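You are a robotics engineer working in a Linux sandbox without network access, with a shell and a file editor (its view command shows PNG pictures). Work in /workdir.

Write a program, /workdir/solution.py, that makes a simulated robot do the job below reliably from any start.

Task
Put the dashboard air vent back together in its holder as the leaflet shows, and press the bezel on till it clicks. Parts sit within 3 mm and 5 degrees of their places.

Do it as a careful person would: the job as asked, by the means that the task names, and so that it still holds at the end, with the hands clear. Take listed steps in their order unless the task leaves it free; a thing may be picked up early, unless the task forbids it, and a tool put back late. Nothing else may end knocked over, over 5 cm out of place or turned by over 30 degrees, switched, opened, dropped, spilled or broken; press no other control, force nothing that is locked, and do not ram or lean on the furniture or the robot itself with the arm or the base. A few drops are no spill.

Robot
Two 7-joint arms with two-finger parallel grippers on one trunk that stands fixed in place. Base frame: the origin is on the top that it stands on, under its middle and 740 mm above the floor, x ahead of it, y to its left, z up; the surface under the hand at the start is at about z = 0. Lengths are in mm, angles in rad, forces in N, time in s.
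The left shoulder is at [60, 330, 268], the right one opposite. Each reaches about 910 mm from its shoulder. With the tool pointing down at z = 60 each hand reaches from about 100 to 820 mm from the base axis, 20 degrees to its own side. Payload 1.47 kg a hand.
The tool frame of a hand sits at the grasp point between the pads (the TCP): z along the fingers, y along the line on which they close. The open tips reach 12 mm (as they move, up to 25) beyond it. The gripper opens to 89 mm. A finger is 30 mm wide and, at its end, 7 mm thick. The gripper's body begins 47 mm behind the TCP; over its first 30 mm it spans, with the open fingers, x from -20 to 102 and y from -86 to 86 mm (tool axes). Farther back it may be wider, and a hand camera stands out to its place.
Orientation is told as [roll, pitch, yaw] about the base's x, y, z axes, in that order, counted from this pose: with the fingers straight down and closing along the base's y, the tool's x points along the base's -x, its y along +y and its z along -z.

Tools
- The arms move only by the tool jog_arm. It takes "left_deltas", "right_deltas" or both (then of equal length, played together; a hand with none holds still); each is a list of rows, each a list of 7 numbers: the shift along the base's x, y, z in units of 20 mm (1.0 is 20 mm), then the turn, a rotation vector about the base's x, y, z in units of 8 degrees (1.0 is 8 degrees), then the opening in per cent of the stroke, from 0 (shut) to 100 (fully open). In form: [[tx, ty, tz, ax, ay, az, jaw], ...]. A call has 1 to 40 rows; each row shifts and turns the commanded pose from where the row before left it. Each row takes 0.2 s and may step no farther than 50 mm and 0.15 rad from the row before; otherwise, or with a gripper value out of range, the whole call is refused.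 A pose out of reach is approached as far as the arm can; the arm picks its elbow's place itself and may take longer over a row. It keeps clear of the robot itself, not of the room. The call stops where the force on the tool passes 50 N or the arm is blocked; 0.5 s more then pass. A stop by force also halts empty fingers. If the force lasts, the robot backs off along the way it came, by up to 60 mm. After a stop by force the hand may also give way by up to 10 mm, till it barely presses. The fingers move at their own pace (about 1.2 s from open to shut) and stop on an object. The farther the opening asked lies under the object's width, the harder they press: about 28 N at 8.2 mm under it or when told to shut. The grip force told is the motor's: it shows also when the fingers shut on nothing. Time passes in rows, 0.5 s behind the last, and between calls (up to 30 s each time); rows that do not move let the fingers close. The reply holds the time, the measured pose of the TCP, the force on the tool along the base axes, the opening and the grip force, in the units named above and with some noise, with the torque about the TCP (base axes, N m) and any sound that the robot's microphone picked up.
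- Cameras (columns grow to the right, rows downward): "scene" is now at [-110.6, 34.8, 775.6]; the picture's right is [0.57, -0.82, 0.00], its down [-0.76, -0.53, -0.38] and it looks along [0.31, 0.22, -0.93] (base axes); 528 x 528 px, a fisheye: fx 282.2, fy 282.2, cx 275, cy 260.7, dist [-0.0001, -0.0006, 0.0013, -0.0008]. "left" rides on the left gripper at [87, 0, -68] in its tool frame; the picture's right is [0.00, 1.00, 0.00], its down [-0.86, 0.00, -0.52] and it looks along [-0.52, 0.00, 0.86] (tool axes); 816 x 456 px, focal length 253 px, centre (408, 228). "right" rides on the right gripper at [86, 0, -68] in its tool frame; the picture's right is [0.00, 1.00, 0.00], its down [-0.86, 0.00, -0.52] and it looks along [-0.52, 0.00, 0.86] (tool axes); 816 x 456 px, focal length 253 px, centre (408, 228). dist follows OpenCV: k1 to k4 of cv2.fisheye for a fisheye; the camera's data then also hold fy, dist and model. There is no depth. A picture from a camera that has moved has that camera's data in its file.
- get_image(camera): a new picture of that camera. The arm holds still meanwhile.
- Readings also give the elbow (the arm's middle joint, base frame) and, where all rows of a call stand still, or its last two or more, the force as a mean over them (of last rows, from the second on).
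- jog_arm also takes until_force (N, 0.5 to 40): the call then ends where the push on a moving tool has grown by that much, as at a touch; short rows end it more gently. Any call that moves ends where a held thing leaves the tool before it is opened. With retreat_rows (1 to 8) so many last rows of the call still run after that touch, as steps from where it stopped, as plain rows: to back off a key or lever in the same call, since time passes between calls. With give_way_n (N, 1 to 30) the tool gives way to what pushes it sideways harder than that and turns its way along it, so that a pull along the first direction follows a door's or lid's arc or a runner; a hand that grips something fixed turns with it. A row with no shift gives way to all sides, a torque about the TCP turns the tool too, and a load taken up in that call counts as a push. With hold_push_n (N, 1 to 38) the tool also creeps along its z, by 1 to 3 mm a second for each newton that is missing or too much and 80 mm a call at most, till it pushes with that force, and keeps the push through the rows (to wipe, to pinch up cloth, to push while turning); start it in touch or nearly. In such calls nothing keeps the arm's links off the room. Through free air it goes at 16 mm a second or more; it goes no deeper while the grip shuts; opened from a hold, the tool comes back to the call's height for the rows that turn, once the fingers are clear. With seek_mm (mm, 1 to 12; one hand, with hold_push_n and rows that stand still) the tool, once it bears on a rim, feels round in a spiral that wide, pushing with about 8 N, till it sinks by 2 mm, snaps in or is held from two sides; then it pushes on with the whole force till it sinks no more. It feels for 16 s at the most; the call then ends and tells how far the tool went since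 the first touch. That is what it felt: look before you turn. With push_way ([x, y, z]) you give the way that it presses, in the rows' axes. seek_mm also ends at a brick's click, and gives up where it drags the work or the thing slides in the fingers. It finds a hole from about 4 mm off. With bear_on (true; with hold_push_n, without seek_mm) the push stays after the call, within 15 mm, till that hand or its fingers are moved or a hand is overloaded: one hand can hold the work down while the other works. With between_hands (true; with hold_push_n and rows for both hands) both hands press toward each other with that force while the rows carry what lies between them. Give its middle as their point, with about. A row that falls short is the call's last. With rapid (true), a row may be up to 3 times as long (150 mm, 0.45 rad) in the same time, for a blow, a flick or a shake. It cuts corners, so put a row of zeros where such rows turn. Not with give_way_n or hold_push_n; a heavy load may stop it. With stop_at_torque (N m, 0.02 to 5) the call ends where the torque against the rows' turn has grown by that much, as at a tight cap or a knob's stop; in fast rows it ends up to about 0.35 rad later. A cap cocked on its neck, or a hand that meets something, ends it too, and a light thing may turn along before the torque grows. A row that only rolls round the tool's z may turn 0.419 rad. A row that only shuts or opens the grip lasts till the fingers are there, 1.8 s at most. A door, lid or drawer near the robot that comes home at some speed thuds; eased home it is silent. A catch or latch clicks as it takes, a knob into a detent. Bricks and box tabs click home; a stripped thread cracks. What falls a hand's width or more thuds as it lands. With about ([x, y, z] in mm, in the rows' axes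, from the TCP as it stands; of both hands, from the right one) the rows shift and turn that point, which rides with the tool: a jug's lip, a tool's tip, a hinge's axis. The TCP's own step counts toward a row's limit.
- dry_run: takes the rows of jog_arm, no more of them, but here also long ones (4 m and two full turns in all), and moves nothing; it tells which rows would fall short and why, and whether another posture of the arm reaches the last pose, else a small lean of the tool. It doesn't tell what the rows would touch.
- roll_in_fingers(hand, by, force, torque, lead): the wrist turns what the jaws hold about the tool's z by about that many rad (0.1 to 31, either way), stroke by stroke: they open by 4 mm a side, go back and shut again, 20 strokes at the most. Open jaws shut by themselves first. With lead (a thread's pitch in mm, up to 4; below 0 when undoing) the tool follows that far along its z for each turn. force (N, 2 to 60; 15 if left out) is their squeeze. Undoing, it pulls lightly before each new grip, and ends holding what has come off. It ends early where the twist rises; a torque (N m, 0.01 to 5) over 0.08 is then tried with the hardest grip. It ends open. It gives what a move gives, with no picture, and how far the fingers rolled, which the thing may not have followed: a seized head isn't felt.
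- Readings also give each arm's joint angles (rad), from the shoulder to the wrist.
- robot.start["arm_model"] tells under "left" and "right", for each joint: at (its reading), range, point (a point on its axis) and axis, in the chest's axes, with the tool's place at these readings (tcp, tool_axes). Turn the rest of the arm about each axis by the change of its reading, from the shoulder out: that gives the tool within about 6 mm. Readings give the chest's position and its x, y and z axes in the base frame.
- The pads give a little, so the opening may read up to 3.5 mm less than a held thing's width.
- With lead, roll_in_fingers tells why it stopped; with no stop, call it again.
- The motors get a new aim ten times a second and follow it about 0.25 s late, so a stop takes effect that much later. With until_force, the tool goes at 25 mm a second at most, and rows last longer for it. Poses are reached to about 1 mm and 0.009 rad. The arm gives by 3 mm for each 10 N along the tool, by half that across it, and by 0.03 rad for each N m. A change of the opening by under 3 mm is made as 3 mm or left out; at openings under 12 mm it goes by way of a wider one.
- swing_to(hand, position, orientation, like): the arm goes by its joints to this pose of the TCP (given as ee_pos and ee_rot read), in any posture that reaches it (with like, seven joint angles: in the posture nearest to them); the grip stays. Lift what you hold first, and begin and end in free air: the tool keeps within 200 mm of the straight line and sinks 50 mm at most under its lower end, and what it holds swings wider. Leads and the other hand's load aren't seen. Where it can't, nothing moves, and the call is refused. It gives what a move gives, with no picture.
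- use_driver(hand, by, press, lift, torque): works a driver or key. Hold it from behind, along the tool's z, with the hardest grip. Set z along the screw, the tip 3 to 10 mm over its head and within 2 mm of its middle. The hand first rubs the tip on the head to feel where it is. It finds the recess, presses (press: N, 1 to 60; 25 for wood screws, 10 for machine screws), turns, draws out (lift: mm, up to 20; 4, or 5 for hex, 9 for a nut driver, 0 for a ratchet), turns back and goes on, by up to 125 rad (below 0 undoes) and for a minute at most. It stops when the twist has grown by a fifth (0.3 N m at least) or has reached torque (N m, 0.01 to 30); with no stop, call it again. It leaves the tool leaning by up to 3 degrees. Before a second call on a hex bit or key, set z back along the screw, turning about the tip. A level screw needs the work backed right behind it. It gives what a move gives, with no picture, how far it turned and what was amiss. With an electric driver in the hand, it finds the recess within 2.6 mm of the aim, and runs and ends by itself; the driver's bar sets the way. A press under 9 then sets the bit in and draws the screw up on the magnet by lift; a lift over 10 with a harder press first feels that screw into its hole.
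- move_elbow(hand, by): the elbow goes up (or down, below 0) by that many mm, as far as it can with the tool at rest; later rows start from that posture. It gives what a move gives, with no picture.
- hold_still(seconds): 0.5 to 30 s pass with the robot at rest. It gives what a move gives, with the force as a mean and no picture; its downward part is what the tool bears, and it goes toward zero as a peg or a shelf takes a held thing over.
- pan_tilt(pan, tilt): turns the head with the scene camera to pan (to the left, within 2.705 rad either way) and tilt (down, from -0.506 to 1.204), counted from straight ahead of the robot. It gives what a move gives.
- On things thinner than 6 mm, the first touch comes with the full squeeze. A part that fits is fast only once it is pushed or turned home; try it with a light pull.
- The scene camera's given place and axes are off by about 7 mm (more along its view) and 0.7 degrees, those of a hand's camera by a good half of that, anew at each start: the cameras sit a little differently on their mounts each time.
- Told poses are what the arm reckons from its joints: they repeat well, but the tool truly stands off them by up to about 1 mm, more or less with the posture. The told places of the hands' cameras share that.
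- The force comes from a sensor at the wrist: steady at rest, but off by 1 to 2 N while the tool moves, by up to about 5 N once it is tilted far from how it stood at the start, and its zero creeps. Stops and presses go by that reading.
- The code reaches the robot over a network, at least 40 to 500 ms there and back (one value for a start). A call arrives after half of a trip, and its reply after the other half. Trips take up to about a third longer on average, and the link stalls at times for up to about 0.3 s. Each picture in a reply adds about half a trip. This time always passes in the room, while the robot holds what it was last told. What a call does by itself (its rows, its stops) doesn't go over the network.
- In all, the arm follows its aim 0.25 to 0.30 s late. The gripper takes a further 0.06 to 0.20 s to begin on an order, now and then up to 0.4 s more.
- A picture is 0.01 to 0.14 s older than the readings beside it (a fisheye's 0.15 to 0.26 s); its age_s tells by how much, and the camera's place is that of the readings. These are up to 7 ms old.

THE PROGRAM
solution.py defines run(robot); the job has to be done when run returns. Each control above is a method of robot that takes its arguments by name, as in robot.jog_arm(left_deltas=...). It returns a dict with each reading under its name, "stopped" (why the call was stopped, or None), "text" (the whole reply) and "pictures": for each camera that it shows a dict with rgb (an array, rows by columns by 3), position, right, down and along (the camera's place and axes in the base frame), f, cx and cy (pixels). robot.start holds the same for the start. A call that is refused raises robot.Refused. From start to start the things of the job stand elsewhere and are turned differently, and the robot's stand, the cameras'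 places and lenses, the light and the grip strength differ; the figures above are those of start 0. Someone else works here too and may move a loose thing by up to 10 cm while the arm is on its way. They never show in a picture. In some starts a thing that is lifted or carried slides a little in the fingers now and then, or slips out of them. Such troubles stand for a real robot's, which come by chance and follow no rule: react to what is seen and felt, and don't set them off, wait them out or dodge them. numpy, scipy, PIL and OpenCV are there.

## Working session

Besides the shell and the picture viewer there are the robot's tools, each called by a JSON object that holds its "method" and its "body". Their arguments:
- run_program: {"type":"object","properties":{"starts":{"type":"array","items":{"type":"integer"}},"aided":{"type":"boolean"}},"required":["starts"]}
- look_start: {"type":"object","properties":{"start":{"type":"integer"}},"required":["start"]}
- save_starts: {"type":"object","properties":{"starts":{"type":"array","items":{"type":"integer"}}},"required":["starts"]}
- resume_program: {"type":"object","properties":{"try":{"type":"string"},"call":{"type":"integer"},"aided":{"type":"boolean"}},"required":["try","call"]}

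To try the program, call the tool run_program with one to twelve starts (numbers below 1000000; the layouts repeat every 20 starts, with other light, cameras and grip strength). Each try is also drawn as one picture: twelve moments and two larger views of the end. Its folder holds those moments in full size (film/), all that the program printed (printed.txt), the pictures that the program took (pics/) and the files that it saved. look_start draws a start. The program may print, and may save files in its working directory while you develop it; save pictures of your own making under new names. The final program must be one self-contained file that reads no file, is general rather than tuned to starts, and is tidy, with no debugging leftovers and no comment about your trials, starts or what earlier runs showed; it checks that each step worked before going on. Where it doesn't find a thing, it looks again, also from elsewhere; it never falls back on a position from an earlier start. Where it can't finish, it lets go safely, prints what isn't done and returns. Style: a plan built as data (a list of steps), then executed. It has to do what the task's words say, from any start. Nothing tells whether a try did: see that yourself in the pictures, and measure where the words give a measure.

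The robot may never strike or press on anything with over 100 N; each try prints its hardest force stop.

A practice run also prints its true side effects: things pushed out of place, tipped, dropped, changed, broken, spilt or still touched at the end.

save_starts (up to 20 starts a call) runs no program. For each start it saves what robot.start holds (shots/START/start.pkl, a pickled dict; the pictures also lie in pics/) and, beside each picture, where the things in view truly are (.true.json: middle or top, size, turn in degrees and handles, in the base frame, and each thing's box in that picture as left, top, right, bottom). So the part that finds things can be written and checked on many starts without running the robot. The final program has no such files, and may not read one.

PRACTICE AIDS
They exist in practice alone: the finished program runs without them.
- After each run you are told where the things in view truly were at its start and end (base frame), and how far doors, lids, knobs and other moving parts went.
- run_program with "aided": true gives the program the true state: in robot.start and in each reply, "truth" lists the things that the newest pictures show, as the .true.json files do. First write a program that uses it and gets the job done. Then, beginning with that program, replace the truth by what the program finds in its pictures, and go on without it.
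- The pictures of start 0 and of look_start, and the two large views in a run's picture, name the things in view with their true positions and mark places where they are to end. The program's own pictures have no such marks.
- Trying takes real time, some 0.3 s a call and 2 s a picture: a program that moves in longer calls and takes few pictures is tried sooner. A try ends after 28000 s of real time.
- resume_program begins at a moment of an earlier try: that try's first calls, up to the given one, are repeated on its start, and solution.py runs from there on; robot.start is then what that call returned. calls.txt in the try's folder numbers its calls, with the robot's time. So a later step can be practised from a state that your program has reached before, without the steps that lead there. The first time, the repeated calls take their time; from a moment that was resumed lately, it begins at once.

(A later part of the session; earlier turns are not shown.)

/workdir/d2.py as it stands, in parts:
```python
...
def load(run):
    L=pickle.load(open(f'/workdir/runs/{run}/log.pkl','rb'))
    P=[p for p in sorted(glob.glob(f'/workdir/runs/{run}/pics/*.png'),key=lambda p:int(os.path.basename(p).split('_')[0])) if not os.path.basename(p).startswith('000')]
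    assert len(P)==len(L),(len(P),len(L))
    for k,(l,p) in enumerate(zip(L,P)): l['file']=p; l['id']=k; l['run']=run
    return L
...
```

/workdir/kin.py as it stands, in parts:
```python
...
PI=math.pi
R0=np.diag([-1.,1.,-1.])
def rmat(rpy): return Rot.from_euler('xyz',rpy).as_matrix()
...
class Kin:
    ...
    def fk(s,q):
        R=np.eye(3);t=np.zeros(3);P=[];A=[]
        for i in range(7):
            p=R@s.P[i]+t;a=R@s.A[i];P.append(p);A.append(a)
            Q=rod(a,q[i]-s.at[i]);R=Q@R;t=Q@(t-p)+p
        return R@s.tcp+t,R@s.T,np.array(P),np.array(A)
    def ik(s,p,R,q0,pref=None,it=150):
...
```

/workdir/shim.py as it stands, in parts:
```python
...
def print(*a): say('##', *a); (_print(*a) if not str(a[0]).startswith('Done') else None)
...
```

```bash
cd /workdir && grep -v "detect\|fit \|examine" runs/016_start16/out.txt | cut -c1-200 | sed -n '91,170p' | grep -v "feel ok"; echo ======10;  grep -v "detect\|fit \|examine\|feel ok" runs/016_start10/out.txt | cut -c1-170 | awk '/dry/{c++; if(c>2) next} !/dry/{c=0} {print}'
```

```text
 585.7     feel STOP [201.3 239.8 116.3] ypr [-179.6    0.1   15. ] err [-0.8  0.2 18.2] F [0.6 0.3 0. ]
 591.9     grip call 338 7.7 -> 8.0 q [ 1.6 -0.9 -0.9  2.9  2.5 -0.8 -1.8]
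 599.4 ## Done: lay in slat 3
 620.3     grip call 356 0 -> 3.2 q [ 1.3 -0.3 -1.6  2.6  2.5 -0.6 -1.3]
 630.9     feel STOP [201.4 290.8 115.9] ypr [-179.6   -0.3  -14.7] err [ 0.8 -0.7 17.5] F [ 0.5  0.  -0.3]
 634.5     feel STOP [202.2 291.1 116.2] ypr [-179.7    0.   -15.1] err [ 0.1  0.2 17.3] F [0.8 0.  0.2]
 639.6     feel STOP [199.1 291.3 101.9] ypr [-179.2    0.   -15. ] err [-0.6  0.   3.2] F [ 0.7  0.3 -0.5]
 640.9     grip call 370 7.7 -> 8.0 q [ 1.5 -0.3 -0.7  2.8  2.7 -0.9 -1.9]
 645.2     ! call 373 stopped in row 9 (left hand): the arm was blocked (arm near the robot's body); the commanded pose is now the measured one
 645.2 ## Trying again, as the left hand met something on its way
 650.3 ## Done: lay in slat 4
 671.4     grip call 389 0 -> 3.2 q [ 0.7 -1.  -1.5  2.8  1.9 -1.1 -1.3]
 682.3     feel STOP [202.3 260.8 117.5] ypr [-180.7    0.6   14.4] err [ 0.6  0.4 18.2] F [0.5 0.4 0.2]
 685.8     feel STOP [202.4 261.1 117.5] ypr [-179.7    0.3   14.8] err [-0.3  0.7 18.1] F [ 0.9  0.6 -0.4]
 689.4     feel STOP [201.2 260.9 117.7] ypr [-179.3   -0.3   14.9] err [ 0.9  0.4 18. ] F [0.6 0.5 0.1]
 692.9     feel STOP [203.8 260.8 117.4] ypr [-179.8    0.4   14.8] err [-0.4  0.  18. ] F [ 0.9  0.5 -0.1]
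 696.6     feel STOP [198.8 260.2 117.4] ypr [-179.3   -0.4   15. ] err [-0.3 -0.5 18.1] F [0.7 0.6 0.3]
 700.5     feel STOP [202.7 262.1 116.3] ypr [-179.8    0.3   14.8] err [ 0.8 -0.1 16.7] F [1.1 0.7 0. ]
 705.7     feel STOP [200.7 259.4 103.1] ypr [-179.3    0.    15.3] err [-0.4  0.4  3.5] F [ 1.   0.3 -0.5]
 707.0     grip call 415 7.7 -> 8.0 q [ 1.6 -1.1 -0.9  2.9  2.4 -0.9 -1.8]
 714.3 ## Done: lay in slat 5
 735.9     grip call 433 0 -> 3.2 q [ 0.7 -0.7 -1.2  3.   2.1 -0.8 -1.1]
 746.4     feel STOP [202.5 269.4 116.6] ypr [-179.8    0.   -15.3] err [ 0.7  0.3 17.6] F [1.4 0.5 0.2]
 750.0     feel STOP [202.9 268.6 116.6] ypr [-179.8   -0.3  -14.9] err [-0.5 -0.1 17.6] F [ 0.8 -0.3 -0.2]
 753.6     feel STOP [200.6 268.8 116.2] ypr [-179.8    0.1  -14.6] err [ 0.   0.1 17.3] F [ 1.1  0.5 -0.3]
 758.4     feel STOP [204.6 268.4 107.3] ypr [-179.5    0.   -15. ] err [ 0.4 -0.6  8.1] F [1.1 0.2 0.2]
 763.8     feel STOP [199.2 269.7 102.7] ypr [-179.9    0.   -15. ] err [-0.7  1.   3.7] F [ 0.9  0.3 -0.4]
 765.1     grip call 453 7.7 -> 8.0 q [ 1.8 -0.3 -0.9  2.7  2.6 -0.9 -1.8]
 772.5 ## Done: lay in slat 6
 805.9     grip call 472 0 -> 12.0 q [ 0.2 -0.6  1.   3.   0.8  0.7  0.1]
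 816.6     feel STOP [198.7 184.  106.5] ypr [-179.8    0.1    0.4] err [-0.8  0.   3.3] F [-0.1  0.2  1.1]
 817.8     grip call 480 17.4 -> 16.8 q [-0.9 -0.7  2.   1.9  0.7  1.   0.8]
 824.0 ## Done: lay in the thumb wheel
 844.1     feel STOP [255.5  -6.   30.1] ypr [-67.1  -0.3  -0.1] err [ 0.  -0.1  1.2] F [-0.1  0.4  1.1]
 845.8     grip call 498 0 -> 60.0 q [-0.1  0.3  1.1  2.6 -0.5  0.5 -0.5]
 856.2     feel STOP [199.5 248.9 110.8] ypr [-90.1   0.    0.2] err [-1.  -0.3  4.4] F [-0.1  0.1  1.1]
 857.4     grip call 506 69.2 -> 69.2 q [-1.1 -0.8  2.2  1.6  0.7  1.1 -0.6]
 863.8     ! call 511 right hand out of reach, approached as far as the arm can: row 5 (row 5: the arm would meet the other arm; short by 2.0 mm and 0.122 rad)
 863.8 ## Trying again, as the right hand cannot get to [200. 250. 135.]
 866.8     ! call 514 right hand out of reach, approached as far as the arm can: row 4 (row 4: the arm would meet the other arm; short by 1.0 mm and 0.087 rad)
 866.8 ## Trying again, as the right hand cannot get to [200. 250. 135.]
 869.9     ! call 517 right hand out of reach, approached as far as the arm can: row 4 (row 4: the arm would meet the other arm; short by 1.0 mm and 0.07 rad)
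 869.9 ## Trying again, as the right hand cannot get to [200. 250. 135.]
 872.8     ! call 520 right hand out of reach, approached as far as the arm can: row 4 (row 4: the arm would meet the other arm; short by 1.0 mm and 0.07 rad)
 872.8 ## Trying again, as the right hand cannot get to [200. 250. 135.]
 885.3 ## Done: lay the bezel on, its small window over the wheel
 899.2     feel STOP [200.1 250.4 104.6] ypr [-148.    -0.2    0.2] err [ 0.6 -0.3  6.3] F [ 0.1 -0.4  1.5]
 907.2     ! call 533 heard: snap
 908.8 ## Stopped, as the right hand cannot get to [200. 251. 135.]. Not done: press the bezel on till it clicks; take the hands clear
 916.1 END [(' slat', [200.0, 254.0, 70.0], 0), (' slat', [200.0, 212.0, 70.0], 0), (' slat', [200.0, 234.0, 70.0], 0), (' slat', [199.0, 275.0, 70.0], 0), (' slat', [200.0, 317.0, 70.0], 0), (' slat'
======10
   8.8 ## Done: unfold the left arm
  10.7 ## Done: find the housing in its holder
  26.6   calibrate 4 [ 0.7 -1.1 -2.9 -0.5  0.1 -0.2] [250.1 151.1   0. ] y-89.8 p0.0 r0.0
  55.7     grip call 29 0 -> 3.2 q [ 1.3 -0.2 -0.4  2.9 -0.2  0.4 -0.7]
  69.5     feel STOP [255.7 166.5  95. ] ypr [-90.   -0.1  15. ] err [ 0.8  0.3 20.2] F [-0.4  0.   0.6]
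  71.1     grip call 37 7.7 -> 8.0 q [ 1.4  0.3 -0.2  2.  -0.3  0.7 -0.1]
  79.9 ## Done: lay in vane 1
 105.8     grip call 55 0 -> 3.2 q [ 1.2 -0.3 -0.2  3.  -0.1  0.4 -0.7]
 120.0     feel STOP [245.9 166.8  94.6] ypr [-90.1   0.  -15.2] err [ 0.6 -0.1 19.9] F [ 0.7 -0.1  0.2]
 121.6     grip call 63 7.7 -> 8.0 q [ 1.3  0.4 -0.1  1.8  0.4  1.  -0.7]
 130.5 ## Done: lay in vane 2
 151.3   calibrate 4 [-0.6 -0.   2.4 -0.9 -0.3 -0.1] [249.1 150.7   0. ] y-89.8 p0.0 r0.0
 178.9     grip call 94 0 -> 3.2 q [ 1.2 -0.4 -1.5  2.7  2.4 -0.6 -1.2]
 194.3     grip call 102 7.7 -> 8.0 q [ 2.2 -0.4 -1.3  2.5  2.6 -0.6 -1.9]
 203.4 ## Done: lay in slat 1
 228.2     grip call 120 0 -> 3.2 q [ 1.  -0.8 -1.3  2.9  2.  -0.9 -0.8]
 243.9     grip call 128 7.7 -> 7.6 q [ 2.6 -0.6 -1.5  2.5  2.3 -1.1 -1.4]
 253.0 ## Done: lay in slat 2
 278.2     grip call 146 0 -> 3.2 q [ 1.5 -0.7 -1.6  2.6  2.1 -0.8 -0.8]
 290.9     feel STOP [249.3 140.  117.1] ypr [-180.5    0.2   14.8] err [ 1.4  0.8 19. ] F [0.1 0.  0.8]
 298.3     grip call 157 7.7 -> 8.0 q [ 2.2 -0.8 -1.2  2.6  2.2 -0.8 -1.4]
 307.3 ## Done: lay in slat 3
 333.6     grip call 175 0 -> 3.2 q [ 1.5 -0.5 -1.3  2.8  2.2 -0.7 -0.5]
 346.2     feel STOP [248.8 191.6 117.3] ypr [-179.8   -0.1  -14.7] err [ 0.  -0.6 18.6] F [-0.2 -0.1  1. ]
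 353.6     grip call 186 7.7 -> 8.0 q [ 2.7 -0.7 -1.6  2.5  2.3 -1.2 -1.3]
 362.4 ## Done: lay in slat 4
 387.3     grip call 204 0 -> 3.2 q [ 1.8 -0.6 -1.5  2.7  2.1 -0.8 -0.5]
 399.6     feel STOP [248.3 160.4 117.1] ypr [-180.2    0.3   14.9] err [-1.3 -0.3 18.2] F [-0.1 -0.2  0.9]
 407.0     grip call 215 7.7 -> 8.0 q [ 2.2 -1.  -1.2  2.7  2.1 -0.9 -1.4]
 416.1 ## Done: lay in slat 5
 426.0     ! call 224 left hand out of reach, approached as far as the arm can: row 10 (row 10: the arm would meet the robot's body; short by 10.0 mm and 0.122 rad)
 428.9     ! call 226 left hand out of reach, approached as far as the arm can: row 8 (row 8: the arm would meet the robot's body; short by 1.0 mm and 0.105 rad)
 428.9     dry left hand would fall short: row 1, 2, 3 (row 1: the arm would meet the robot's body; short by 35.0 mm and 0.122 rad; no clear posture reaches the last pose
 428.9     dry left hand would fall short: row 1, 2, 3 (row 1: the arm would meet the robot's body; short by 35.0 mm and 0.122 rad; no clear posture reaches the last pose
 428.9 ## Trying again, as the left hand cannot reach the part
 453.8     ! call 248 left hand out of reach, approached as far as the arm can: row 10 (row 10: the arm would meet the robot's body; short by 10.0 mm and 0.122 rad)
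 456.8     ! call 250 left hand out of reach, approached as far as the arm can: row 8 (row 8: the arm would meet the robot's body; short by 1.0 mm and 0.105 rad)
 456.8     dry left hand would fall short: row 1, 2, 3 (row 1: the arm would meet the robot's body; short by 35.0 mm and 0.122 rad; no clear posture reaches the last pose
 456.8     dry left hand would fall short: row 1, 2, 3 (row 1: the arm would meet the robot's body; short by 35.0 mm and 0.122 rad; no clear posture reaches the last pose
 456.8 ## Trying again, as the left hand cannot reach the part
 479.2     ! call 272 left hand out of reach, approached as far as the arm can: row 9 (row 9: the arm would meet the robot's body; short by 5.0 mm and 0.07 rad)
 482.2     ! call 274 left hand out of reach, approached as far as the arm can: row 8 (row 8: the arm would meet the robot's body; short by 1.0 mm and 0.122 rad)
 482.2     dry left hand would fall short: row 1, 2, 3 (row 1: the arm would meet the robot's body; short by 34.0 mm and 0.122 rad; no clear posture reaches the last pose
 482.2     dry left hand would fall short: row 1, 2, 3 (row 1: the arm would meet the robot's body; short by 35.0 mm and 0.14 rad; no clear posture reaches the last pose 
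 482.2 ## Trying again, as the left hand cannot reach the part
 504.7     ! call 296 left hand out of reach, approached as far as the arm can: row 9 (row 9: the arm would meet the robot's body; short by 8.0 mm and 0.105 rad)
 507.6     ! call 298 left hand out of reach, approached as far as the arm can: row 7 (row 7: the arm would meet the robot's body; short by 2.0 mm and 0.122 rad)
 507.6     dry left hand would fall short: row 1, 2, 3 (row 1: the arm would meet the robot's body; short by 35.0 mm and 0.14 rad; no clear posture reaches the last pose 
 507.6     dry left hand would fall short: row 1, 2, 3, 4 (row 1: the arm would meet the robot's body; short by 24.0 mm and 0.087 rad; no clear posture reaches the last p
 522.4     grip call 311 0 -> 3.6 q [ 2.  -0.3 -1.9  2.7  2.7 -0.7 -1.1]
 535.1     feel STOP [249.  170.3 115.7] ypr [-179.9    0.   -15. ] err [ 0.6  0.1 17. ] F [ 0.2 -0.7  0.5]
 542.6     grip call 322 7.7 -> 8.0 q [ 2.9 -0.5 -1.8  2.4  2.5 -1.  -1.5]
 551.7 ## Done: lay in slat 6
 586.9     grip call 341 0 -> 12.0 q [ 0.6 -0.6  0.   3.1 -0.   0.6  0.4]
 600.1     feel STOP [249.8  85.1 106.5] ypr [-180.     0.2    0.3] err [-0.4  0.4  5.1] F [0.3 0.3 0.6]
 601.9     grip call 348 17.4 -> 16.7 q [ 0.8  0.1  0.4  2.3 -0.1  0.8  1.2]
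 609.4 ## Done: lay in the thumb wheel
 634.3     grip call 366 0 -> 60.0 q [ 0.5 -0.   0.2  2.8  0.   0.4 -1.1]
 647.0     feel STOP [250.2 152.5 103.7] ypr [-89.8  -0.2   0. ] err [ 0.1 -0.7  2.5] F [ 0.4 -0.4  0.5]
 648.2     grip call 374 69.2 -> 69.2 q [ 0.8  0.3  0.4  2.  -0.2  0.8 -0.2]
 656.9 ## Done: lay the bezel on, its small window over the wheel
 665.5     feel STOP [249.9 152.1 104.8] ypr [-148.1   -0.1    0. ] err [-0.4  0.9  7.1] F [ 0.4 -0.1  0.6]
 678.9     ! call 389 heard: snap
 680.6 ## Stopped, as the right hand cannot get to [250. 152. 135.]. Not done: press the bezel on till it clicks; take the hands clear
 688.5 END [(' slat', [249.0, 216.0, 70.0], 0), (' slat', [249.0, 112.0, 70.0], 0), (' slat', [250.0, 133.0, 70.0], 0), (' slat', [249.0, 175.0, 70.0], 0), (' slat', [250
```

```bash
cd /workdir && grep -v "detect\|fit \|feel ok" runs/016_start3/out.txt | cut -c1-170 | awk '/dry/{c++; if(c>1) next} !/dry/{c=0} {print}'
```

```text
   8.1 ## Done: unfold the left arm
   9.8 ## Done: find the housing in its holder
  23.1   calibrate 4 [-3.3  3.3  3.  -0.1  0.1 -0.1] [250.  149.9   0. ] y-90.0 p0.0 r0.0
  39.5   examine [6, 7] vane [186.6 -88.1  19. ] y90.7 p0.0 r0.0 s0.92 | true [187.0, -88.0, 15.0] y-89.0 t0
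  50.7     grip call 29 0 -> 3.2 q [ 1.3 -0.2 -0.2  2.9 -0.1  0.4 -0.4]
  63.2     feel STOP [254.9 164.8  94.4] ypr [-89.9  -0.1  14.9] err [-0.3  1.  20. ] F [-0.5 -0.5  0.1]
  64.7     grip call 37 7.7 -> 8.0 q [ 1.4  0.3 -0.1  2.  -0.3  0.7 -0.1]
  72.7   examine [10, 11] vane [261.6 164.9  50. ] y-90.1 p0.0 r0.0 s0.93 | true [261.0, 165.0, 46.0] y-90.0 t0
  72.7 ## Done: lay in vane 1
  85.5   examine [13, 14] vane [226.9 -87.6  19. ] y90.7 p0.0 r0.0 s0.95 | true [227.0, -88.0, 15.0] y-89.0 t0
  97.3     grip call 55 0 -> 3.2 q [ 1.1 -0.2 -0.1  2.9 -0.   0.4 -0.6]
 110.0     feel STOP [244.9 165.9  94.4] ypr [-90.1  -0.1 -14.9] err [ 0.2  0.9 19.6] F [0.5 0.4 1. ]
 111.5     grip call 63 7.7 -> 8.0 q [ 1.2  0.4 -0.   1.9  0.3  1.  -0.6]
 119.4   examine [17, 18] vane [238.6 164.9  50. ] y-89.8 p0.0 r0.0 s0.94 | true [238.0, 165.0, 46.0] y-90.0 t0
 119.4 ## Done: lay in vane 2
 138.0   calibrate 4 [-0.1  0.8  0.6  0.  -0.1  0.2] [249.4 151.6   0. ] y-89.7 p0.0 r0.0
 152.8   examine [24, 25] slat [192.4 438.2  19. ] y94.0 p0.0 r0.0 s0.79 | true [193.0, 437.0, 15.0] y-86.0 t0
 163.8     grip call 94 0 -> 3.2 q [ 0.9 -0.5 -1.2  2.9  2.3 -0.6 -1.1]
 175.2     feel STOP [249.8 119.1 117. ] ypr [-179.6   -0.3   15. ] err [-0.7  0.5 17.9] F [-0.2  0.1  0.5]
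 181.9     grip call 105 7.7 -> 8.0 q [ 2.2 -0.5 -1.3  2.5  2.6 -0.6 -1.8]
 189.8   examine [28, 29] slat [248.6 113.1  74. ] y-0.0 p0.0 r0.0 s0.84 | true [249.0, 112.0, 70.0] y180.0 t0
 189.8 ## Done: lay in slat 1
 202.0   examine [31, 32] slat [243.  356.6  17.5] y93.6 p-1.1 r0.9 s0.85 | true [243.0, 356.0, 15.0] y-86.0 t0
 212.6     grip call 123 0 -> 3.2 q [ 1.5 -0.5 -1.3  2.8  2.3 -0.6 -0.5]
 226.9     grip call 131 7.7 -> 8.0 q [ 2.6 -0.6 -1.5  2.5  2.3 -1.1 -1.4]
 234.8   examine [35, 36] slat [249.6 218.1  73.4] y0.1 p-0.1 r-0.3 s0.88 | true [250.0, 218.0, 70.0] y-180.0 t0
 234.8 ## Done: lay in slat 2
 246.9   examine [38, 39] slat [288.1 359.7  19. ] y93.9 p0.0 r0.0 s0.81 | true [288.0, 359.0, 15.0] y-86.0 t0
 257.2     grip call 149 0 -> 3.2 q [ 1.7 -0.6 -1.5  2.7  2.2 -0.7 -0.5]
 258.7     ! call 150 stopped in row 3 (left hand): the held thing left the tool; the commanded pose is now the measured one
 258.7 ## Trying again, as the part slipped out of the fingers
 265.4   examine [41, 42] slat [250.3 133.6  74. ] y0.7 p0.0 r0.0 s0.32 | true [249.0, 113.0, 70.0] y180.0 t0
 278.1   examine [44, 45] slat [282.5 443.5  19. ] y93.9 p0.0 r0.0 s0.82 | true [283.0, 443.0, 15.0] y-86.0 t0
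 288.7     grip call 167 0 -> 3.2 q [ 1.4 -0.8 -1.6  2.7  2.  -0.9 -0.7]
 300.0     feel STOP [249.4 138.5 116.9] ypr [-179.9    0.    15. ] err [ 0.  -0.9 18.3] F [-0.2  0.   0.4]
 306.6     grip call 178 7.7 -> 8.0 q [ 2.3 -0.9 -1.2  2.7  2.1 -0.8 -1.3]
 314.6   examine [48, 49] slat [249.1 134.4  74. ] y0.2 p0.0 r0.0 s0.86 | true [249.0, 134.0, 70.0] y-180.0 t0
 314.6 ## Done: lay in slat 3
 327.6   examine [51, 52] slat [288.7 357.8  19. ] y93.7 p0.0 r0.0 s0.86 | true [289.0, 357.0, 15.0] y-86.0 t0
 338.6     grip call 196 0 -> 3.2 q [ 1.7 -0.6 -1.5  2.7  2.2 -0.7 -0.5]
 352.8     grip call 204 7.7 -> 8.0 q [ 2.7 -0.8 -1.6  2.5  2.2 -1.2 -1.3]
 360.8   examine [55, 56] slat [248.1 197.1  73. ] y0.4 p-0.7 r-0.3 s0.91 | true [249.0, 197.0, 70.0] y-180.0 t0
 360.8 ## Done: lay in slat 4
 372.8   examine [58, 59] slat [237.6 440.7  19. ] y93.9 p0.0 r0.0 s0.75 | true [238.0, 440.0, 15.0] y-86.0 t0
 383.8     grip call 222 0 -> 3.2 q [ 1.2 -0.9 -1.4  2.8  1.9 -1.  -0.7]
 397.9     grip call 230 7.7 -> 8.0 q [ 2.2 -1.  -1.2  2.7  2.1 -0.9 -1.3]
 405.9   examine [62, 63] slat [248.4 155.4  74. ] y0.1 p0.0 r0.0 s0.86 | true [249.0, 155.0, 70.0] y-180.0 t0
 405.9 ## Done: lay in slat 5
 414.6     ! call 239 left hand out of reach, approached as far as the arm can: row 9 (row 9: the arm would meet the robot's body; short by 3.0 mm and 0.035 rad)
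 417.1     ! call 241 left hand out of reach, approached as far as the arm can: row 8 (row 8: the arm would meet the robot's body; short by 1.0 mm and 0.122 rad)
 417.1   examine [65, 66] slat [197.9 353.6  19. ] y94.2 p0.0 r0.0 s0.81 | true [198.0, 353.0, 15.0] y-86.0 t0
 417.1     dry left hand would fall short: row 1, 2, 3 (row 1: the arm would meet the robot's body; short by 35.0 mm and 0.122 rad; no clear posture reaches the last pose
 417.1 ## Trying again, as the left hand cannot reach the part
 426.6   examine [67, 68] slat [249.4 176.1  81.2] y-0.5 p-2.2 r11.9 s0.38 | true [248.0, 197.0, 70.0] y-180.0 t0
 436.2     ! call 263 left hand out of reach, approached as far as the arm can: row 9 (row 9: the arm would meet the robot's body; short by 3.0 mm and 0.035 rad)
 438.7     ! call 265 left hand out of reach, approached as far as the arm can: row 8 (row 8: the arm would meet the robot's body; short by 1.0 mm and 0.122 rad)
 438.7   examine [70, 71] slat [197.7 353.6  19. ] y94.3 p0.0 r0.0 s0.80 | true [198.0, 353.0, 15.0] y-86.0 t0
 438.7     dry left hand would fall short: row 1, 2, 3 (row 1: the arm would meet the robot's body; short by 34.0 mm and 0.14 rad; no clear posture reaches the last pose 
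 438.7 ## Trying again, as the left hand cannot reach the part
 448.1   examine [72, 73] slat [249.5 177.9  83.1] y4.0 p-6.9 r37.5 s0.42 | true [248.0, 197.0, 70.0] y-180.0 t0
 448.1   examine [72, 73] slat [293.8  94.  100.9] y176.5 p-1.8 r-7.0 s0.40 | true [249.0, 113.0, 70.0] y180.0 t0
 448.1   examine [72, 73] slat [245.8  67.8  74. ] y0.3 p0.0 r0.0 s0.74 | true [249.0, 113.0, 70.0] y180.0 t0
 459.4     grip call 290 0 -> 7.2 q [ 2.5 -0.4 -1.5  2.4  2.6 -0.6 -1.7]
 460.4     grip call 291 13 -> 12.8 q [ 2.5 -0.4 -1.5  2.5  2.6 -0.6 -1.7]
 460.4 ## Trying again, as the fingers did not close on the slat
 467.3   examine [75, 76] slat [249.6 175.1  81.7] y1.7 p-3.7 r23.1 s0.40 | true [248.0, 196.0, 70.0] y180.0 t0
 467.3   examine [75, 76] slat [294.1  92.6 105.6] y175.4 p-5.9 r-14.2 s0.49 | true [249.0, 112.0, 70.0] y180.0 t0
 467.3   examine [75, 76] slat [254.7  67.7  74. ] y-0.5 p0.0 r0.0 s0.56 | true [249.0, 112.0, 70.0] y180.0 t0
 478.6     ! call 299 left hand out of reach, approached as far as the arm can: row 9 (row 9: the arm would meet the robot's body; short by 4.0 mm and 0.052 rad)
 481.1     ! call 301 left hand out of reach, approached as far as the arm can: row 8 (row 8: the arm would meet the robot's body; short by 1.0 mm and 0.122 rad)
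 481.1   examine [78, 79] slat [197.9 353.8  19. ] y94.3 p0.0 r0.0 s0.84 | true [198.0, 353.0, 15.0] y-86.0 t0
 481.1     dry left hand would fall short: row 1, 2, 3 (row 1: the arm would meet the robot's body; short by 35.0 mm and 0.122 rad; no clear posture reaches the last pose
 481.1 ## Trying again, as the left hand cannot reach the part
 491.8   examine [80, 81] slat [249.7 177.5  83.6] y4.2 p-7.0 r34.4 s0.38 | true [248.0, 196.0, 70.0] y180.0 t0
 491.8   examine [80, 81] slat [271.   94.9  98.6] y-174.7 p6.3 r-7.3 s0.40 | true [249.0, 112.0, 70.0] y180.0 t0
 491.8   examine [80, 81] slat [245.9  68.1  74. ] y179.7 p0.0 r0.0 s0.67 | true [249.0, 112.0, 70.0] y180.0 t0
 502.9     grip call 326 0 -> 7.2 q [ 2.5 -0.4 -1.5  2.4  2.6 -0.6 -1.8]
 504.2     grip call 327 13 -> 12.8 q [ 2.5 -0.4 -1.5  2.4  2.6 -0.6 -1.8]
 504.2 ## Trying again, as the fingers did not close on the slat
 516.3   examine [83, 84] slat [249.9 177.3  83.8] y3.0 p-7.2 r35.4 s0.36 | true [248.0, 197.0, 70.0] y180.0 t0
 533.7   examine [88, 89] slat [319.   -7.1  19. ] y-0.0 p0.0 r0.0 s0.60 | true [249.0, 113.0, 70.0] y180.0 t0
 544.1     grip call 349 0 -> 0.0 q [ 1.1  0.2 -0.2  2.5  0.1  0.5  0.8]
 545.4     grip call 350 13 -> 12.8 q [ 1.1  0.2 -0.2  2.5  0.1  0.5  0.8]
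 545.4 ## Trying again, as the fingers did not close on the slat
 552.8   examine [91, 92] slat [249.7 177.5  83.6] y2.7 p-7.0 r39.0 s0.36 | true [248.0, 197.0, 70.0] y180.0 t0
 564.5   examine [94, 95] slat [315.9  -7.3  19. ] y0.5 p0.0 r0.0 s0.63 | true [249.0, 113.0, 70.0] y180.0 t0
 574.9     grip call 367 0 -> 0.0 q [ 1.2  0.2 -0.3  2.5  0.1  0.5  0.8]
 576.1     grip call 368 13 -> 12.8 q [ 1.2  0.2 -0.3  2.5  0.1  0.5  0.8]
 576.1 ## Trying again, as the fingers did not close on the slat
 587.4   examine [97, 98] slat [249.7 177.8  74. ] y-0.4 p0.0 r0.0 s0.29 | true [248.0, 197.0, 70.0] y180.0 t0
 596.8     ! call 377 left hand out of reach, approached as far as the arm can: row 9 (row 9: the arm would meet the robot's body; short by 8.0 mm and 0.087 rad)
 599.3     ! call 379 left hand out of reach, approached as far as the arm can: row 8 (row 8: the arm would meet the robot's body; short by 2.0 mm and 0.122 rad)
 599.3   examine [100, 101] slat [197.6 353.8  19. ] y94.2 p0.0 r0.0 s0.82 | true [198.0, 353.0, 15.0] y-86.0 t0
 599.3     dry left hand would fall short: row 1, 2, 3, 4 (row 1: the arm would meet the robot's body; short by 23.0 mm and 0.087 rad; no clear posture reaches the last p
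 611.5     grip call 392 0 -> 3.5 q [ 1.9 -0.3 -1.9  2.7  2.7 -0.7 -1.1]
 623.0     feel STOP [249.3 169.8 117. ] ypr [-179.9   -0.3  -14.8] err [-0.3 -0.4 17.9] F [-0.2 -0.4  0.7]
 629.6     grip call 403 7.7 -> 8.0 q [ 2.9 -0.5 -1.8  2.4  2.5 -1.  -1.5]
 637.7   examine [104, 105] slat [248.7 176.9  74. ] y0.2 p0.0 r0.0 s0.89 | true [249.0, 176.0, 70.0] y-180.0 t0
 637.7 ## Done: lay in slat 6
 657.3   examine [107, 108] thumb wheel [ 209.8 -205.8   22. ] y91.5 p0.0 r0.0 s0.65 | true [210.0, -206.0, 22.0] y-89.0 t5
 670.3     grip call 422 0 -> 12.0 q [ 1.1 -0.8 -0.7  3.2 -0.8  0.8  1.1]
 682.8     feel STOP [249.1  83.5 106.8] ypr [-180.    -0.2   -0.1] err [-1.2 -1.4  3.7] F [-0.4  0.5  0.4]
 684.4     grip call 430 17.4 -> 17.3 q [ 1.7  0.1 -0.6  2.3  0.1  0.8  1.1]
 691.1   examine [111, 112] thumb wheel [249.4  83.6  74. ] y-89.9 p0.0 r0.0 s0.69 | true [249.0, 83.0, 74.0] y-90.0 t15
 691.1 ## Done: lay in the thumb wheel
 702.1   examine [114, 115] bezel [ 301.4 -120.9   11. ] y-89.2 p0.0 r0.0 s0.72 | true [301.0, -121.0, 11.0] y-89.0 t0
 713.9     grip call 448 0 -> 60.0 q [ 1.5 -0.1 -0.8  2.8 -0.1  0.4 -0.8]
 725.0     feel STOP [249.6 149.7 102.9] ypr [-90.4   0.   -0.1] err [-0.1  0.3  3.7] F [-0.2  0.4  0.2]
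 726.2     grip call 456 69.2 -> 69.1 q [ 1.7  0.3 -0.5  2.   0.2  0.8 -0.5]
 734.0   examine [118, 119] bezel [250.3 150.3  85. ] y-90.4 p0.0 r0.0 s0.71 | true [250.0, 150.0, 85.0] y-90.0 t0
 734.0 ## Done: lay the bezel on, its small window over the wheel
 741.4     feel STOP [250.  149.  104.3] ypr [-148.1    0.2    0. ] err [ 0.4 -0.4  6. ] F [-0.3  0.6  0.5]
 749.8     ! call 469 heard: snap
 751.2 ## Stopped, as the right hand cannot get to [250. 150. 135.]. Not done: press the bezel on till it clicks; take the hands clear
 757.8 END [(' slat', [249.0, 112.0, 70.0], 0), (' slat', [248.0, 154.0, 70.0], 0), (' slat', [249.0, 133.0, 70.0], 0), (' slat', [249.0, 175.0, 70.0], 0), (' slat', [249
```

```bash
cd /workdir && cat kin.py; sed -n 1,200p src_v1/e_job.py | grep -n "def search\|def pick\|def close_look\|LOOK\|stance(" ; grep -n "LOOK\b" src_v1/d_arm.py; grep -h "grip call" runs/014_start*/out.txt | cut -c1-100 | head -30
```

```text
import numpy as np, pickle, math
from scipy.spatial.transform import Rotation as Rot
PI=math.pi
R0=np.diag([-1.,1.,-1.])
def rmat(rpy): return Rot.from_euler('xyz',rpy).as_matrix()
def rod(a,t):
    K=np.array([[0,-a[2],a[1]],[a[2],0,-a[0]],[-a[1],a[0],0]]); return np.eye(3)+math.sin(t)*K+(1-math.cos(t))*K@K
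class Kin:
    def __init__(s,start,hand):
        m=start['arm_model'][hand]; s.at=np.array(m['at']); s.rng=np.array(m['range'])
        s.P=np.array(m['point'])+np.array(start['chest position']); s.A=np.array(m['axis']); s.A/=np.linalg.norm(s.A,axis=1)[:,None]
        s.tcp=np.array(m['tcp'])+np.array(start['chest position']); s.T=np.array(m['tool_axes']).T
    def fk(s,q):
        R=np.eye(3);t=np.zeros(3);P=[];A=[]
        for i in range(7):
            p=R@s.P[i]+t;a=R@s.A[i];P.append(p);A.append(a)
            Q=rod(a,q[i]-s.at[i]);R=Q@R;t=Q@(t-p)+p
        return R@s.tcp+t,R@s.T,np.array(P),np.array(A)
    def ik(s,p,R,q0,pref=None,it=150):
        q=np.array(q0,float)
        for k in range(it):
            x,T,P,A=s.fk(q); e=np.r_[(p-x)/300,Rot.from_matrix(R@T.T).as_rotvec()]
            J=np.vstack([np.cross(A,x-P).T/300,A.T]); Ji=J.T@np.linalg.inv(J@J.T+1e-4*np.eye(6))
            dq=Ji@e
            if pref is not None and k<it-30: dq+=(np.eye(7)-np.linalg.pinv(J)@J)@(pref-q)*0.3
            dq*=min(1,0.3/(abs(dq).max()+1e-9)); q=np.clip(q+dq,s.rng[:,0]+.02,s.rng[:,1]-.02)
            if abs(dq).max()<1e-5: break
        return q,np.linalg.norm(e)
if __name__=='__main__':
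    np.set_printoptions(precision=2,suppress=True,linewidth=200)
    st=pickle.load(open('shots/0/start.pkl','rb')); L=pickle.load(open('runs/005_start0/log.pkl','rb'))
    K={h:Kin(st,h) for h in('left','right')}
    for i in (0,12,21,27,33,36): print(K[L[i]['hand']].fk(L[i]['q'])[0]-L[i]['ee_pos'])
    k=K['left']; print(k.fk(np.zeros(7))[2],k.fk(np.zeros(7))[3])
    print(K['right'].fk(np.zeros(7))[2],K['right'].fk(np.zeros(7))[3])
    for p,yaw in (([205,348,28],-PI/2),([205,348,28],PI/2),([149,445,28],-PI/2),([295,432,28],-PI/2),([250,217,90],PI),([200,317,90],PI),([200,212,90],PI)):
        az=-math.atan2(p[1]-330,p[0]-60)
        for sg in (1,-1):
            q0=np.array([az,-0.5,0,2.7,sg*2.7,-0.6,0])
            q,e=k.ik(np.array(p,float),rmat([0,0,yaw])@R0,q0,q0)
            print(p,round(yaw,2),q,round(e,4),'elbow',k.fk(q)[2][3],'wrist',k.fk(q)[2][5])
3:HOUSING_LOOKOUTS = [stance(230, 40, 270, 0), stance(280, 180, 270, -PI / 2), stance(280, -130, 270, -PI / 2)]
4:PART_LOOKOUTS = {"left": [(0, 230), (0, 370), (70, 110), (-40, 100)],
12:        self.arms = {"left": Arm(robot, "left", (60, 330), stance(130, 590, 200, -PI / 2)),
13:                     "right": Arm(robot, "right", (60, -330), stance(280, -170, 200, -PI / 2))}
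21:        arm, target = self.arms["left"], stance(113.5, 523, 170, -PI / 2)
22:        arm.move(stance(167, 715, 220, 0))
31:        for lookout in HOUSING_LOOKOUTS:
48:            for spot in (stance(x + 20, y + 70 * np.sign(arm.base[1]), 200, yaw), stance(x, y, LOOK, yaw),
49:                         stance(x - 15, y, LOOK, yaw - PI / 2), stance(x, y, LOOK, yaw - PI)):
73:    def search(self, arm, kind):
75:        for dx, dy in PART_LOOKOUTS[arm.side]:
78:            arm.travel(stance(*spot, 200, -PI / 2), WIDE)
80:                over = stance(*rough[:2, 3], LOOK, nearest(yaw_of(rough), EASY_YAW, PI))
90:    def pick(self, arm, kind, part):
93:        arm.move(stance(*part[:2, 3], part[2, 3] + kind.depth + 27, yaw), 20)
102:            grasp = arm.corrected(stance(*(seen[:3, 3] + kind.depth * axis), yaw, *tilt))
125:        return stance(*((*goal[:2, 3], height) - place_of(pose_of(yaw=yaw), held[:3, 3])), yaw)
163:            arm.travel(stance(*(goal[:2, 3] + ahead * np.array([math.cos(yaw), math.sin(yaw)])), LOOK + 3, yaw), WIDE)
189:        arm.travel(stance(x, y, 112, yaw), WIDE)
190:        if arm.go(arm.corrected(stance(x, y, 98, yaw)), 2, touch=3):
5:LOOK = 135.0            # and at this one the empty fingers do
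97:        self.rise(CARRY if self.load else LOOK)
99:        self.move(np.r_[target[:2], max(target[2], self.aim[2] if self.aim[2] > 250 or self.load else LOOK), target[3:]])
  52.3     grip call 29 0 -> 3.2 q [ 1.3 -0.3 -0.3  3.  -0.2  0.5 -0.6]
  70.1     grip call 40 0 -> 3.2 q [ 1.3 -0.3 -0.3  3.  -0.2  0.5 -0.7]
  83.7     grip call 48 6.4 -> 5.5 q [ 1.4  0.4 -0.2  1.9  0.1  0.8 -0.5]
 108.4     grip call 63 0 -> 3.2 q [ 1.6 -0.2 -0.8  2.9 -0.4  0.5 -0.6]
 122.1     grip call 71 6.4 -> 5.5 q [ 1.8  0.4 -0.6  2.   0.3  0.8 -0.6]
 166.8     grip call 99 0 -> 3.2 q [ 1.2 -0.4 -1.5  2.7  2.4 -0.6 -1.1]
 185.6     grip call 110 6.4 -> 7.2 q [ 2.8 -0.4 -1.7  2.4  2.6 -0.8 -1.6]
 208.1     grip call 125 0 -> 3.2 q [ 1.6 -0.7 -1.3  2.9  2.1 -0.8 -0.3]
 227.1     grip call 136 6.4 -> 5.5 q [ 2.2 -0.9 -1.2  2.7  2.1 -1.1 -1.3]
 249.5     grip call 151 0 -> 3.2 q [ 1.1 -1.  -1.3  3.   1.9 -1.  -0.7]
 268.7     grip call 162 6.4 -> 6.1 q [ 2.6 -0.8 -1.4  2.5  2.2 -1.  -1.3]
 291.6     grip call 177 0 -> 3.2 q [ 1.5 -1.  -1.5  2.7  1.9 -1.1 -0.6]
 310.9     grip call 188 6.4 -> 6.1 q [ 2.3 -1.  -1.3  2.7  2.1 -1.1 -1.3]
 332.5     grip call 203 0 -> 3.2 q [ 1.7 -0.8 -1.5  2.7  2.  -0.9 -0.3]
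 352.2     grip call 214 6.4 -> 6.1 q [ 2.5 -0.9 -1.4  2.6  2.1 -1.1 -1.2]
 375.3     grip call 231 0 -> 3.2 q [ 1.5 -0.7 -1.2  3.   2.1 -0.8 -0.3]
 394.3     grip call 242 6.4 -> 6.8 q [ 2.4 -0.9 -1.3  2.6  2.1 -1.1 -1.3]
 427.0     grip call 258 0 -> 12.0 q [ 1.1 -0.7 -0.8  3.1 -0.8  0.8  0.9]
 449.8     grip call 272 16.3 -> 16.0 q [ 1.7  0.1 -0.6  2.3  0.1  0.8  1.1]
 472.0     grip call 287 0 -> 60.0 q [ 1.7 -0.  -0.9  2.8 -0.1  0.4 -1. ]
 485.3     grip call 295 69.7 -> 69.9 q [ 1.8  0.4 -0.6  2.   0.3  0.8 -0.6]
  45.6     grip call 29 0 -> 3.2 q [ 1.4 -0.  -0.2  2.7  0.   0.4 -0.7]
  57.0     grip call 37 6.4 -> 5.6 q [ 1.4  0.6 -0.1  1.6  0.1  1.  -0.3]
  78.1     grip call 52 0 -> 3.2 q [ 1.8 -0.1 -0.5  2.8 -0.1  0.4 -0.6]
  89.8     grip call 60 6.4 -> 5.6 q [ 1.7  0.6 -0.4  1.6  0.3  1.  -0.4]
 139.8     grip call 95 0 -> 0.0 q [ 1.5 -0.2 -0.8  2.8 -0.3  0.5  0.6]
 141.0     grip call 96 13 -> 12.8 q [ 1.5 -0.2 -0.8  2.8 -0.3  0.5  0.6]
 159.5     grip call 108 0 -> 0.0 q [ 1.6 -0.1 -0.9  2.8 -0.2  0.5  0.5]
 160.7     grip call 109 13 -> 12.8 q [ 1.6 -0.1 -0.9  2.8 -0.2  0.5  0.5]
  43.5     grip call 29 0 -> 3.3 q [ 1.2 -0.2 -0.1  2.9 -0.1  0.4 -0.4]
```

```bash
cd /workdir && cat sw2.py | head -70; head -c 1500 runs/016_start10/calls.txt; grep -n "" runs/016_start10/calls.txt | sed -n '222,236p' | cut -c1-260
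```

```text
from sw import *
import itertools
def P(az,R,z): return np.array([60+R*math.cos(az),330+R*math.sin(az),z])
S=[];E=[]
for az,R,z,yaw in itertools.product((1.05,1.3,1.57),(300,350,400),(170,220,270),(0,)):
    g=np.array([-az,-0.4,0,2.3,0,1.2,az+0.0]); q,e=K.ik(P(az,R,z),rmat([0,0,yaw])@R0,g,g)
    if e<1e-3: S.append(((az,R,z,yaw),q))
for az,R,z in itertools.product((0.7,1.0,1.3),(200,250,300),(170,220)):
    g=np.array([0.9-az,-0.485,-0.789,2.611,2.716,-0.932,-1.279-az]); q,e=K.ik(P(az,R,z),rmat([0,0,-PI/2])@R0,g,g)
    if e<1e-3: E.append(((az,R,z),q))
out=[]
for (a,q0),(b,q1) in itertools.product(S,E):
    d=path(q0,q1,False); out.append((round(d[0]),round(d[1]),round(d[2]),a,b,q1))
out.sort(key=lambda o:o[0])
for o in out[:30]: print(o)
1 1.7 s jog_arm
2 7.4 s swing_to
3 8.8 s jog_arm
4 10.7 s jog_arm
5 11.0 s get_image
6 12.7 s dry_run
7 16.0 s jog_arm
8 16.3 s get_image
9 16.8 s dry_run
10 18.5 s jog_arm
11 18.8 s get_image
12 19.3 s dry_run
13 22.5 s jog_arm
14 22.8 s get_image
15 23.3 s dry_run
16 26.6 s jog_arm
17 26.9 s get_image
18 34.0 s jog_arm
19 34.4 s get_image
20 39.6 s jog_arm
21 39.9 s get_image
22 42.9 s jog_arm
23 43.3 s get_image
24 45.7 s dry_run
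25 47.8 s jog_arm
26 51.4 s jog_arm
27 51.7 s get_image
28 54.3 s jog_arm
29 55.7 s jog_arm
30 57.2 s jog_arm
31 59.0 s jog_arm
32 61.3 s jog_arm
33 62.8 s jog_arm
34 63.1 s get_image
35 65.2 s jog_arm
36 69.5 s jog_arm
37 71.1 s jog_arm
38 72.5 s jog_arm
39 73.8 s jog_arm
40 76.6 s jog_arm
41 76.9 s get_image
42 79.9 s jog_arm
43 80.2 s get_image
44 84.8 s jog_arm
45 85.2 s get_image
46 89.9 s jog_arm
47 90.2 s get_image
48 93.2 s jog_arm
49 93.5 s get_image
50 96.0 s dry_run
51 97.6 s jog_arm
52 101.3 s jog_arm
53 101.7 s get_image
54 104.2 s jog_arm
55 105.8 s jog_arm
56 107.4 s jog_arm
57 109.2 s jog_arm
58 111.7 s jog_arm
59 113.2 s jog_arm
60 113.6 s get_image
61 115.7 s jog_arm
62 120.0 s jog_arm
63 121.6 s jog_arm
64 123.0 s jog_arm
65 124.2 s jog_arm
66 127.1 s jog_arm
67 127.5 s get_image
68 130.5 s jog_arm
69 130.8 s get_image
70 137.2 s jog_arm
71 137.5 s dry_run
72 141.0 s jog_arm
73 141.3 s get_image
74 141.7 s dry_run
75 143.2 s jog_arm
76 143.5 s get_image
77 144.0 s dry_run
78 147.2 s jog_arm
79 147.6 s get_image
80 148.1 s dry_ru222:222 421.5 s jog_arm
223:223 421.9 s get_image
224:224 426.0 s jog_arm
225:225 426.3 s get_image
226:226 428.9 s jog_arm
227:227 429.4 s get_image
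228:228 431.8 s dry_run
229:229 432.1 s dry_run
230:230 432.4 s dry_run
231:231 432.8 s dry_run
232:232 433.2 s dry_run
233:233 433.6 s dry_run
234:234 434.0 s dry_run
235:235 434.3 s dry_run
236:236 434.6 s dry_run
```

```bash
cd /workdir && cat > k1.py <<'EOF'
from kin import *
np.set_printoptions(precision=2,suppress=True,linewidth=200)
st=pickle.load(open('shots/16/start.pkl','rb'))
K={h:Kin(st,h) for h in('left','right')}
k=K['left']
print(k.rng.T)
def show(k,q,tag):
    x,T,P,A=k.fk(np.array(q,float)); print(tag,np.array(q),'tcp',x.round(),'j3',P[2].round(),'elbow',P[3].round(),'j5',P[4].round(),'j6',P[5].round(),'j7',P[6].round())
show(k,np.zeros(7),'zero')
q0=np.array([-0.4, -0.45, -0.66, 2.56, 2.81, -0.97, -2.39]); show(k,q0,'like')
def track(k,q,p,yaw,roll=0,n=12):
    x,T,_,_=k.fk(q)
    for t in np.linspace(0,1,n)[1:]:
        q,e=k.ik(x+(np.array(p)-x)*t,rmat([roll,0,yaw])@R0,q)
    return q
for p in ((130,590,200),(167,715,220),(60,730,260),(0,750,260)):
    show(k,track(k,q0,p,-PI/2),str(p))
for q in ([1.5,-0.7,-1.2,3.0,2.1,-0.8,-0.3],[2.0,-0.3,-1.9,2.7,2.7,-0.7,-1.1],[1.3,-0.3,-0.6,2.8,2.7,-0.8,-2.]): show(k,q,'seen')
k=K['right']
for q in ([1.4,0.6,-0.1,1.6,0.1,1.,-0.3],[-1.,-0.8,2.2,1.6,0.5,0.9,-0.5]): show(k,q,'right')
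g=np.array([0.13,-0.5,0,2.6,0,1,-1.5]); q,e=k.ik(np.array([290,-300,200.]),rmat([0,0,-PI/2])@R0,g,g); show(k,q,'right rest')
EOF
python3 k1.py
```

```text
[[-3.05 -2.02 -3.05 -0.05 -3.05 -1.66 -3.05]
 [ 3.05  2.06  3.05  3.16  3.05  3.11  3.05]]
zero [0. 0. 0. 0. 0. 0. 0.] tcp [ -41.  330. 1150.] j3 [ 60. 330. 561.] elbow [112. 330. 561.] j5 [ 35. 330. 904.] j6 [ 35. 330. 904.] j7 [ -41.  330. 1001.]
like [-0.4  -0.45 -0.66  2.56  2.81 -0.97 -2.39] tcp [115. 524. 171.] j3 [-57. 280. 532.] elbow [-36. 325. 550.] j5 [167. 579. 418.] j6 [167. 579. 418.] j7 [115. 524. 320.]
(130, 590, 200) [-0.28 -0.22 -0.89  2.27  2.94 -1.02 -2.62] tcp [130. 590. 200.] j3 [ -3. 312. 554.] elbow [ 17. 360. 561.] j5 [168. 656. 447.] j6 [168. 656. 447.] j7 [130. 590. 350.]
(167, 715, 220) [-1.79  0.33  0.63  1.72  2.94 -1.17 -2.68] tcp [167. 715. 220.] j3 [ 40. 422. 546.] elbow [ 61. 468. 532.] j5 [201. 783. 467.] j6 [201. 783. 467.] j7 [167. 715. 370.]
(60, 730, 260) [-2.06  0.3   0.63  1.63  2.96 -1.27 -2.97] tcp [ 60. 730. 260.] j3 [ 19. 408. 548.] elbow [ 27. 458. 535.] j5 [ 73. 805. 507.] j6 [ 73. 805. 507.] j7 [ 60. 730. 410.]
(0, 750, 260) [ 0.7  -0.55 -2.02  1.53  2.64 -1.38 -2.86] tcp [ -0. 750. 260.] j3 [-57. 429. 518.] elbow [-42. 477. 506.] j5 [ 21. 823. 507.] j6 [ 21. 823. 507.] j7 [ -0. 750. 410.]
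seen [ 1.5 -0.7 -1.2  3.   2.1 -0.8 -0.3] tcp [205. 352.  39.] j3 [ 47. 518. 492.] elbow [ 96. 507. 504.] j5 [230. 270. 283.] j6 [230. 270. 283.] j7 [208. 347. 189.]
seen [ 2.  -0.3 -1.9  2.7  2.7 -0.7 -1.1] tcp [193. 350.  43.] j3 [ 96. 409. 548.] elbow [148. 403. 543.] j5 [328. 304. 258.] j6 [328. 304. 258.] j7 [237. 345. 186.]
seen [ 1.3 -0.3 -0.6  2.8  2.7 -0.8 -2. ] tcp [202. 299.  96.] j3 [ 37. 413. 548.] elbow [ 76. 381. 561.] j5 [242. 183. 323.] j6 [242. 183. 323.] j7 [204. 268. 243.]
right [ 1.4  0.6 -0.1  1.6  0.1  1.  -0.3] tcp [202. 246.  92.] j3 [  88. -167.  510.] elbow [ 101. -125.  480.] j5 [189. 185. 343.] j6 [189. 185. 343.] j7 [208. 253. 242.]
right [-1.  -0.8  2.2  1.6  0.5  0.9 -0.5] tcp [195. 291. 129.] j3 [ -54. -153.  472.] elbow [ -29. -112.  450.] j5 [102. 198. 352.] j6 [102. 198. 352.] j7 [157. 276. 273.]
right rest [ 0.12 -0.88  0.01  2.81  0.01  1.21 -1.45] tcp [ 290. -300.  200.] j3 [-164. -356.  455.] elbow [-130. -352.  496.] j5 [ 215. -309.  447.] j6 [ 215. -309.  447.] j7 [ 290. -300.  350.]
```

```bash
cd /workdir && cat > k2.py <<'EOF'
from k1 import *
print()
k=K['left']
for p,yaw in (((167,715,220),-0.8),((200,680,220),-0.8)):
  az=math.atan2(p[1]-330,p[0]-60)
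  for q3 in (0,-0.6,-1.2,0.6):
    g=np.array([-az-q3,0.3,q3,1.7,2.9,-1.1,-1.9]); 
    q=g.copy()
    for i in range(30):
        q,e=k.ik(np.array(p,float),rmat([0,0,yaw])@R0,q,np.r_[q[:2],q3,q[3:]],60)
    show(k,q,'%s %.4f'%(p,e))
EOF
python3 k2.py | tail -8
```

```text
(167, 715, 220) 0.0149 [-1.55  0.29  0.31  1.71  3.03 -1.15 -2.01] tcp [164. 716. 220.] j3 [ 62. 414. 549.] elbow [ 79. 461. 535.] j5 [194. 786. 467.] j6 [194. 786. 467.] j7 [166. 715. 370.]
(167, 715, 220) 0.0438 [-1.5   0.29  0.25  1.71  3.03 -1.15 -2.03] tcp [159. 718. 220.] j3 [ 66. 412. 549.] elbow [ 83. 460. 535.] j5 [193. 787. 467.] j6 [193. 787. 467.] j7 [163. 716. 370.]
(167, 715, 220) 0.0685 [-1.45  0.28  0.19  1.71  3.03 -1.15 -2.05] tcp [155. 719. 221.] j3 [ 70. 411. 549.] elbow [ 86. 459. 535.] j5 [191. 787. 467.] j6 [191. 787. 467.] j7 [161. 717. 370.]
(167, 715, 220) 0.0000 [-1.77  0.32  0.6   1.72  2.95 -1.16 -1.92] tcp [167. 715. 220.] j3 [ 42. 421. 546.] elbow [ 63. 467. 532.] j5 [200. 783. 467.] j6 [200. 783. 467.] j7 [167. 715. 370.]
(200, 680, 220) 0.0353 [-1.49  0.21  0.35  1.81  3.03 -1.13 -1.91] tcp [194. 683. 220.] j3 [ 65. 392. 554.] elbow [ 87. 438. 544.] j5 [234. 748. 467.] j6 [234. 748. 467.] j7 [197. 681. 370.]
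(200, 680, 220) 0.0869 [-1.35  0.21  0.19  1.81  3.03 -1.13 -1.95] tcp [185. 687. 221.] j3 [ 73. 389. 555.] elbow [ 94. 436. 544.] j5 [231. 749. 467.] j6 [231. 749. 467.] j7 [193. 683. 371.]
(200, 680, 220) 0.1253 [-1.24  0.2   0.06  1.81  3.03 -1.13 -1.98] tcp [179. 690. 222.] j3 [ 79. 386. 555.] elbow [ 99. 434. 544.] j5 [230. 751. 468.] j6 [230. 751. 468.] j7 [190. 685. 371.]
(200, 680, 220) 0.0000 [-1.69  0.24  0.6   1.82  2.99 -1.13 -1.84] tcp [200. 680. 220.] j3 [ 52. 398. 553.] elbow [ 76. 444. 543.] j5 [238. 746. 467.] j6 [238. 746. 467.] j7 [200. 680. 370.]
```

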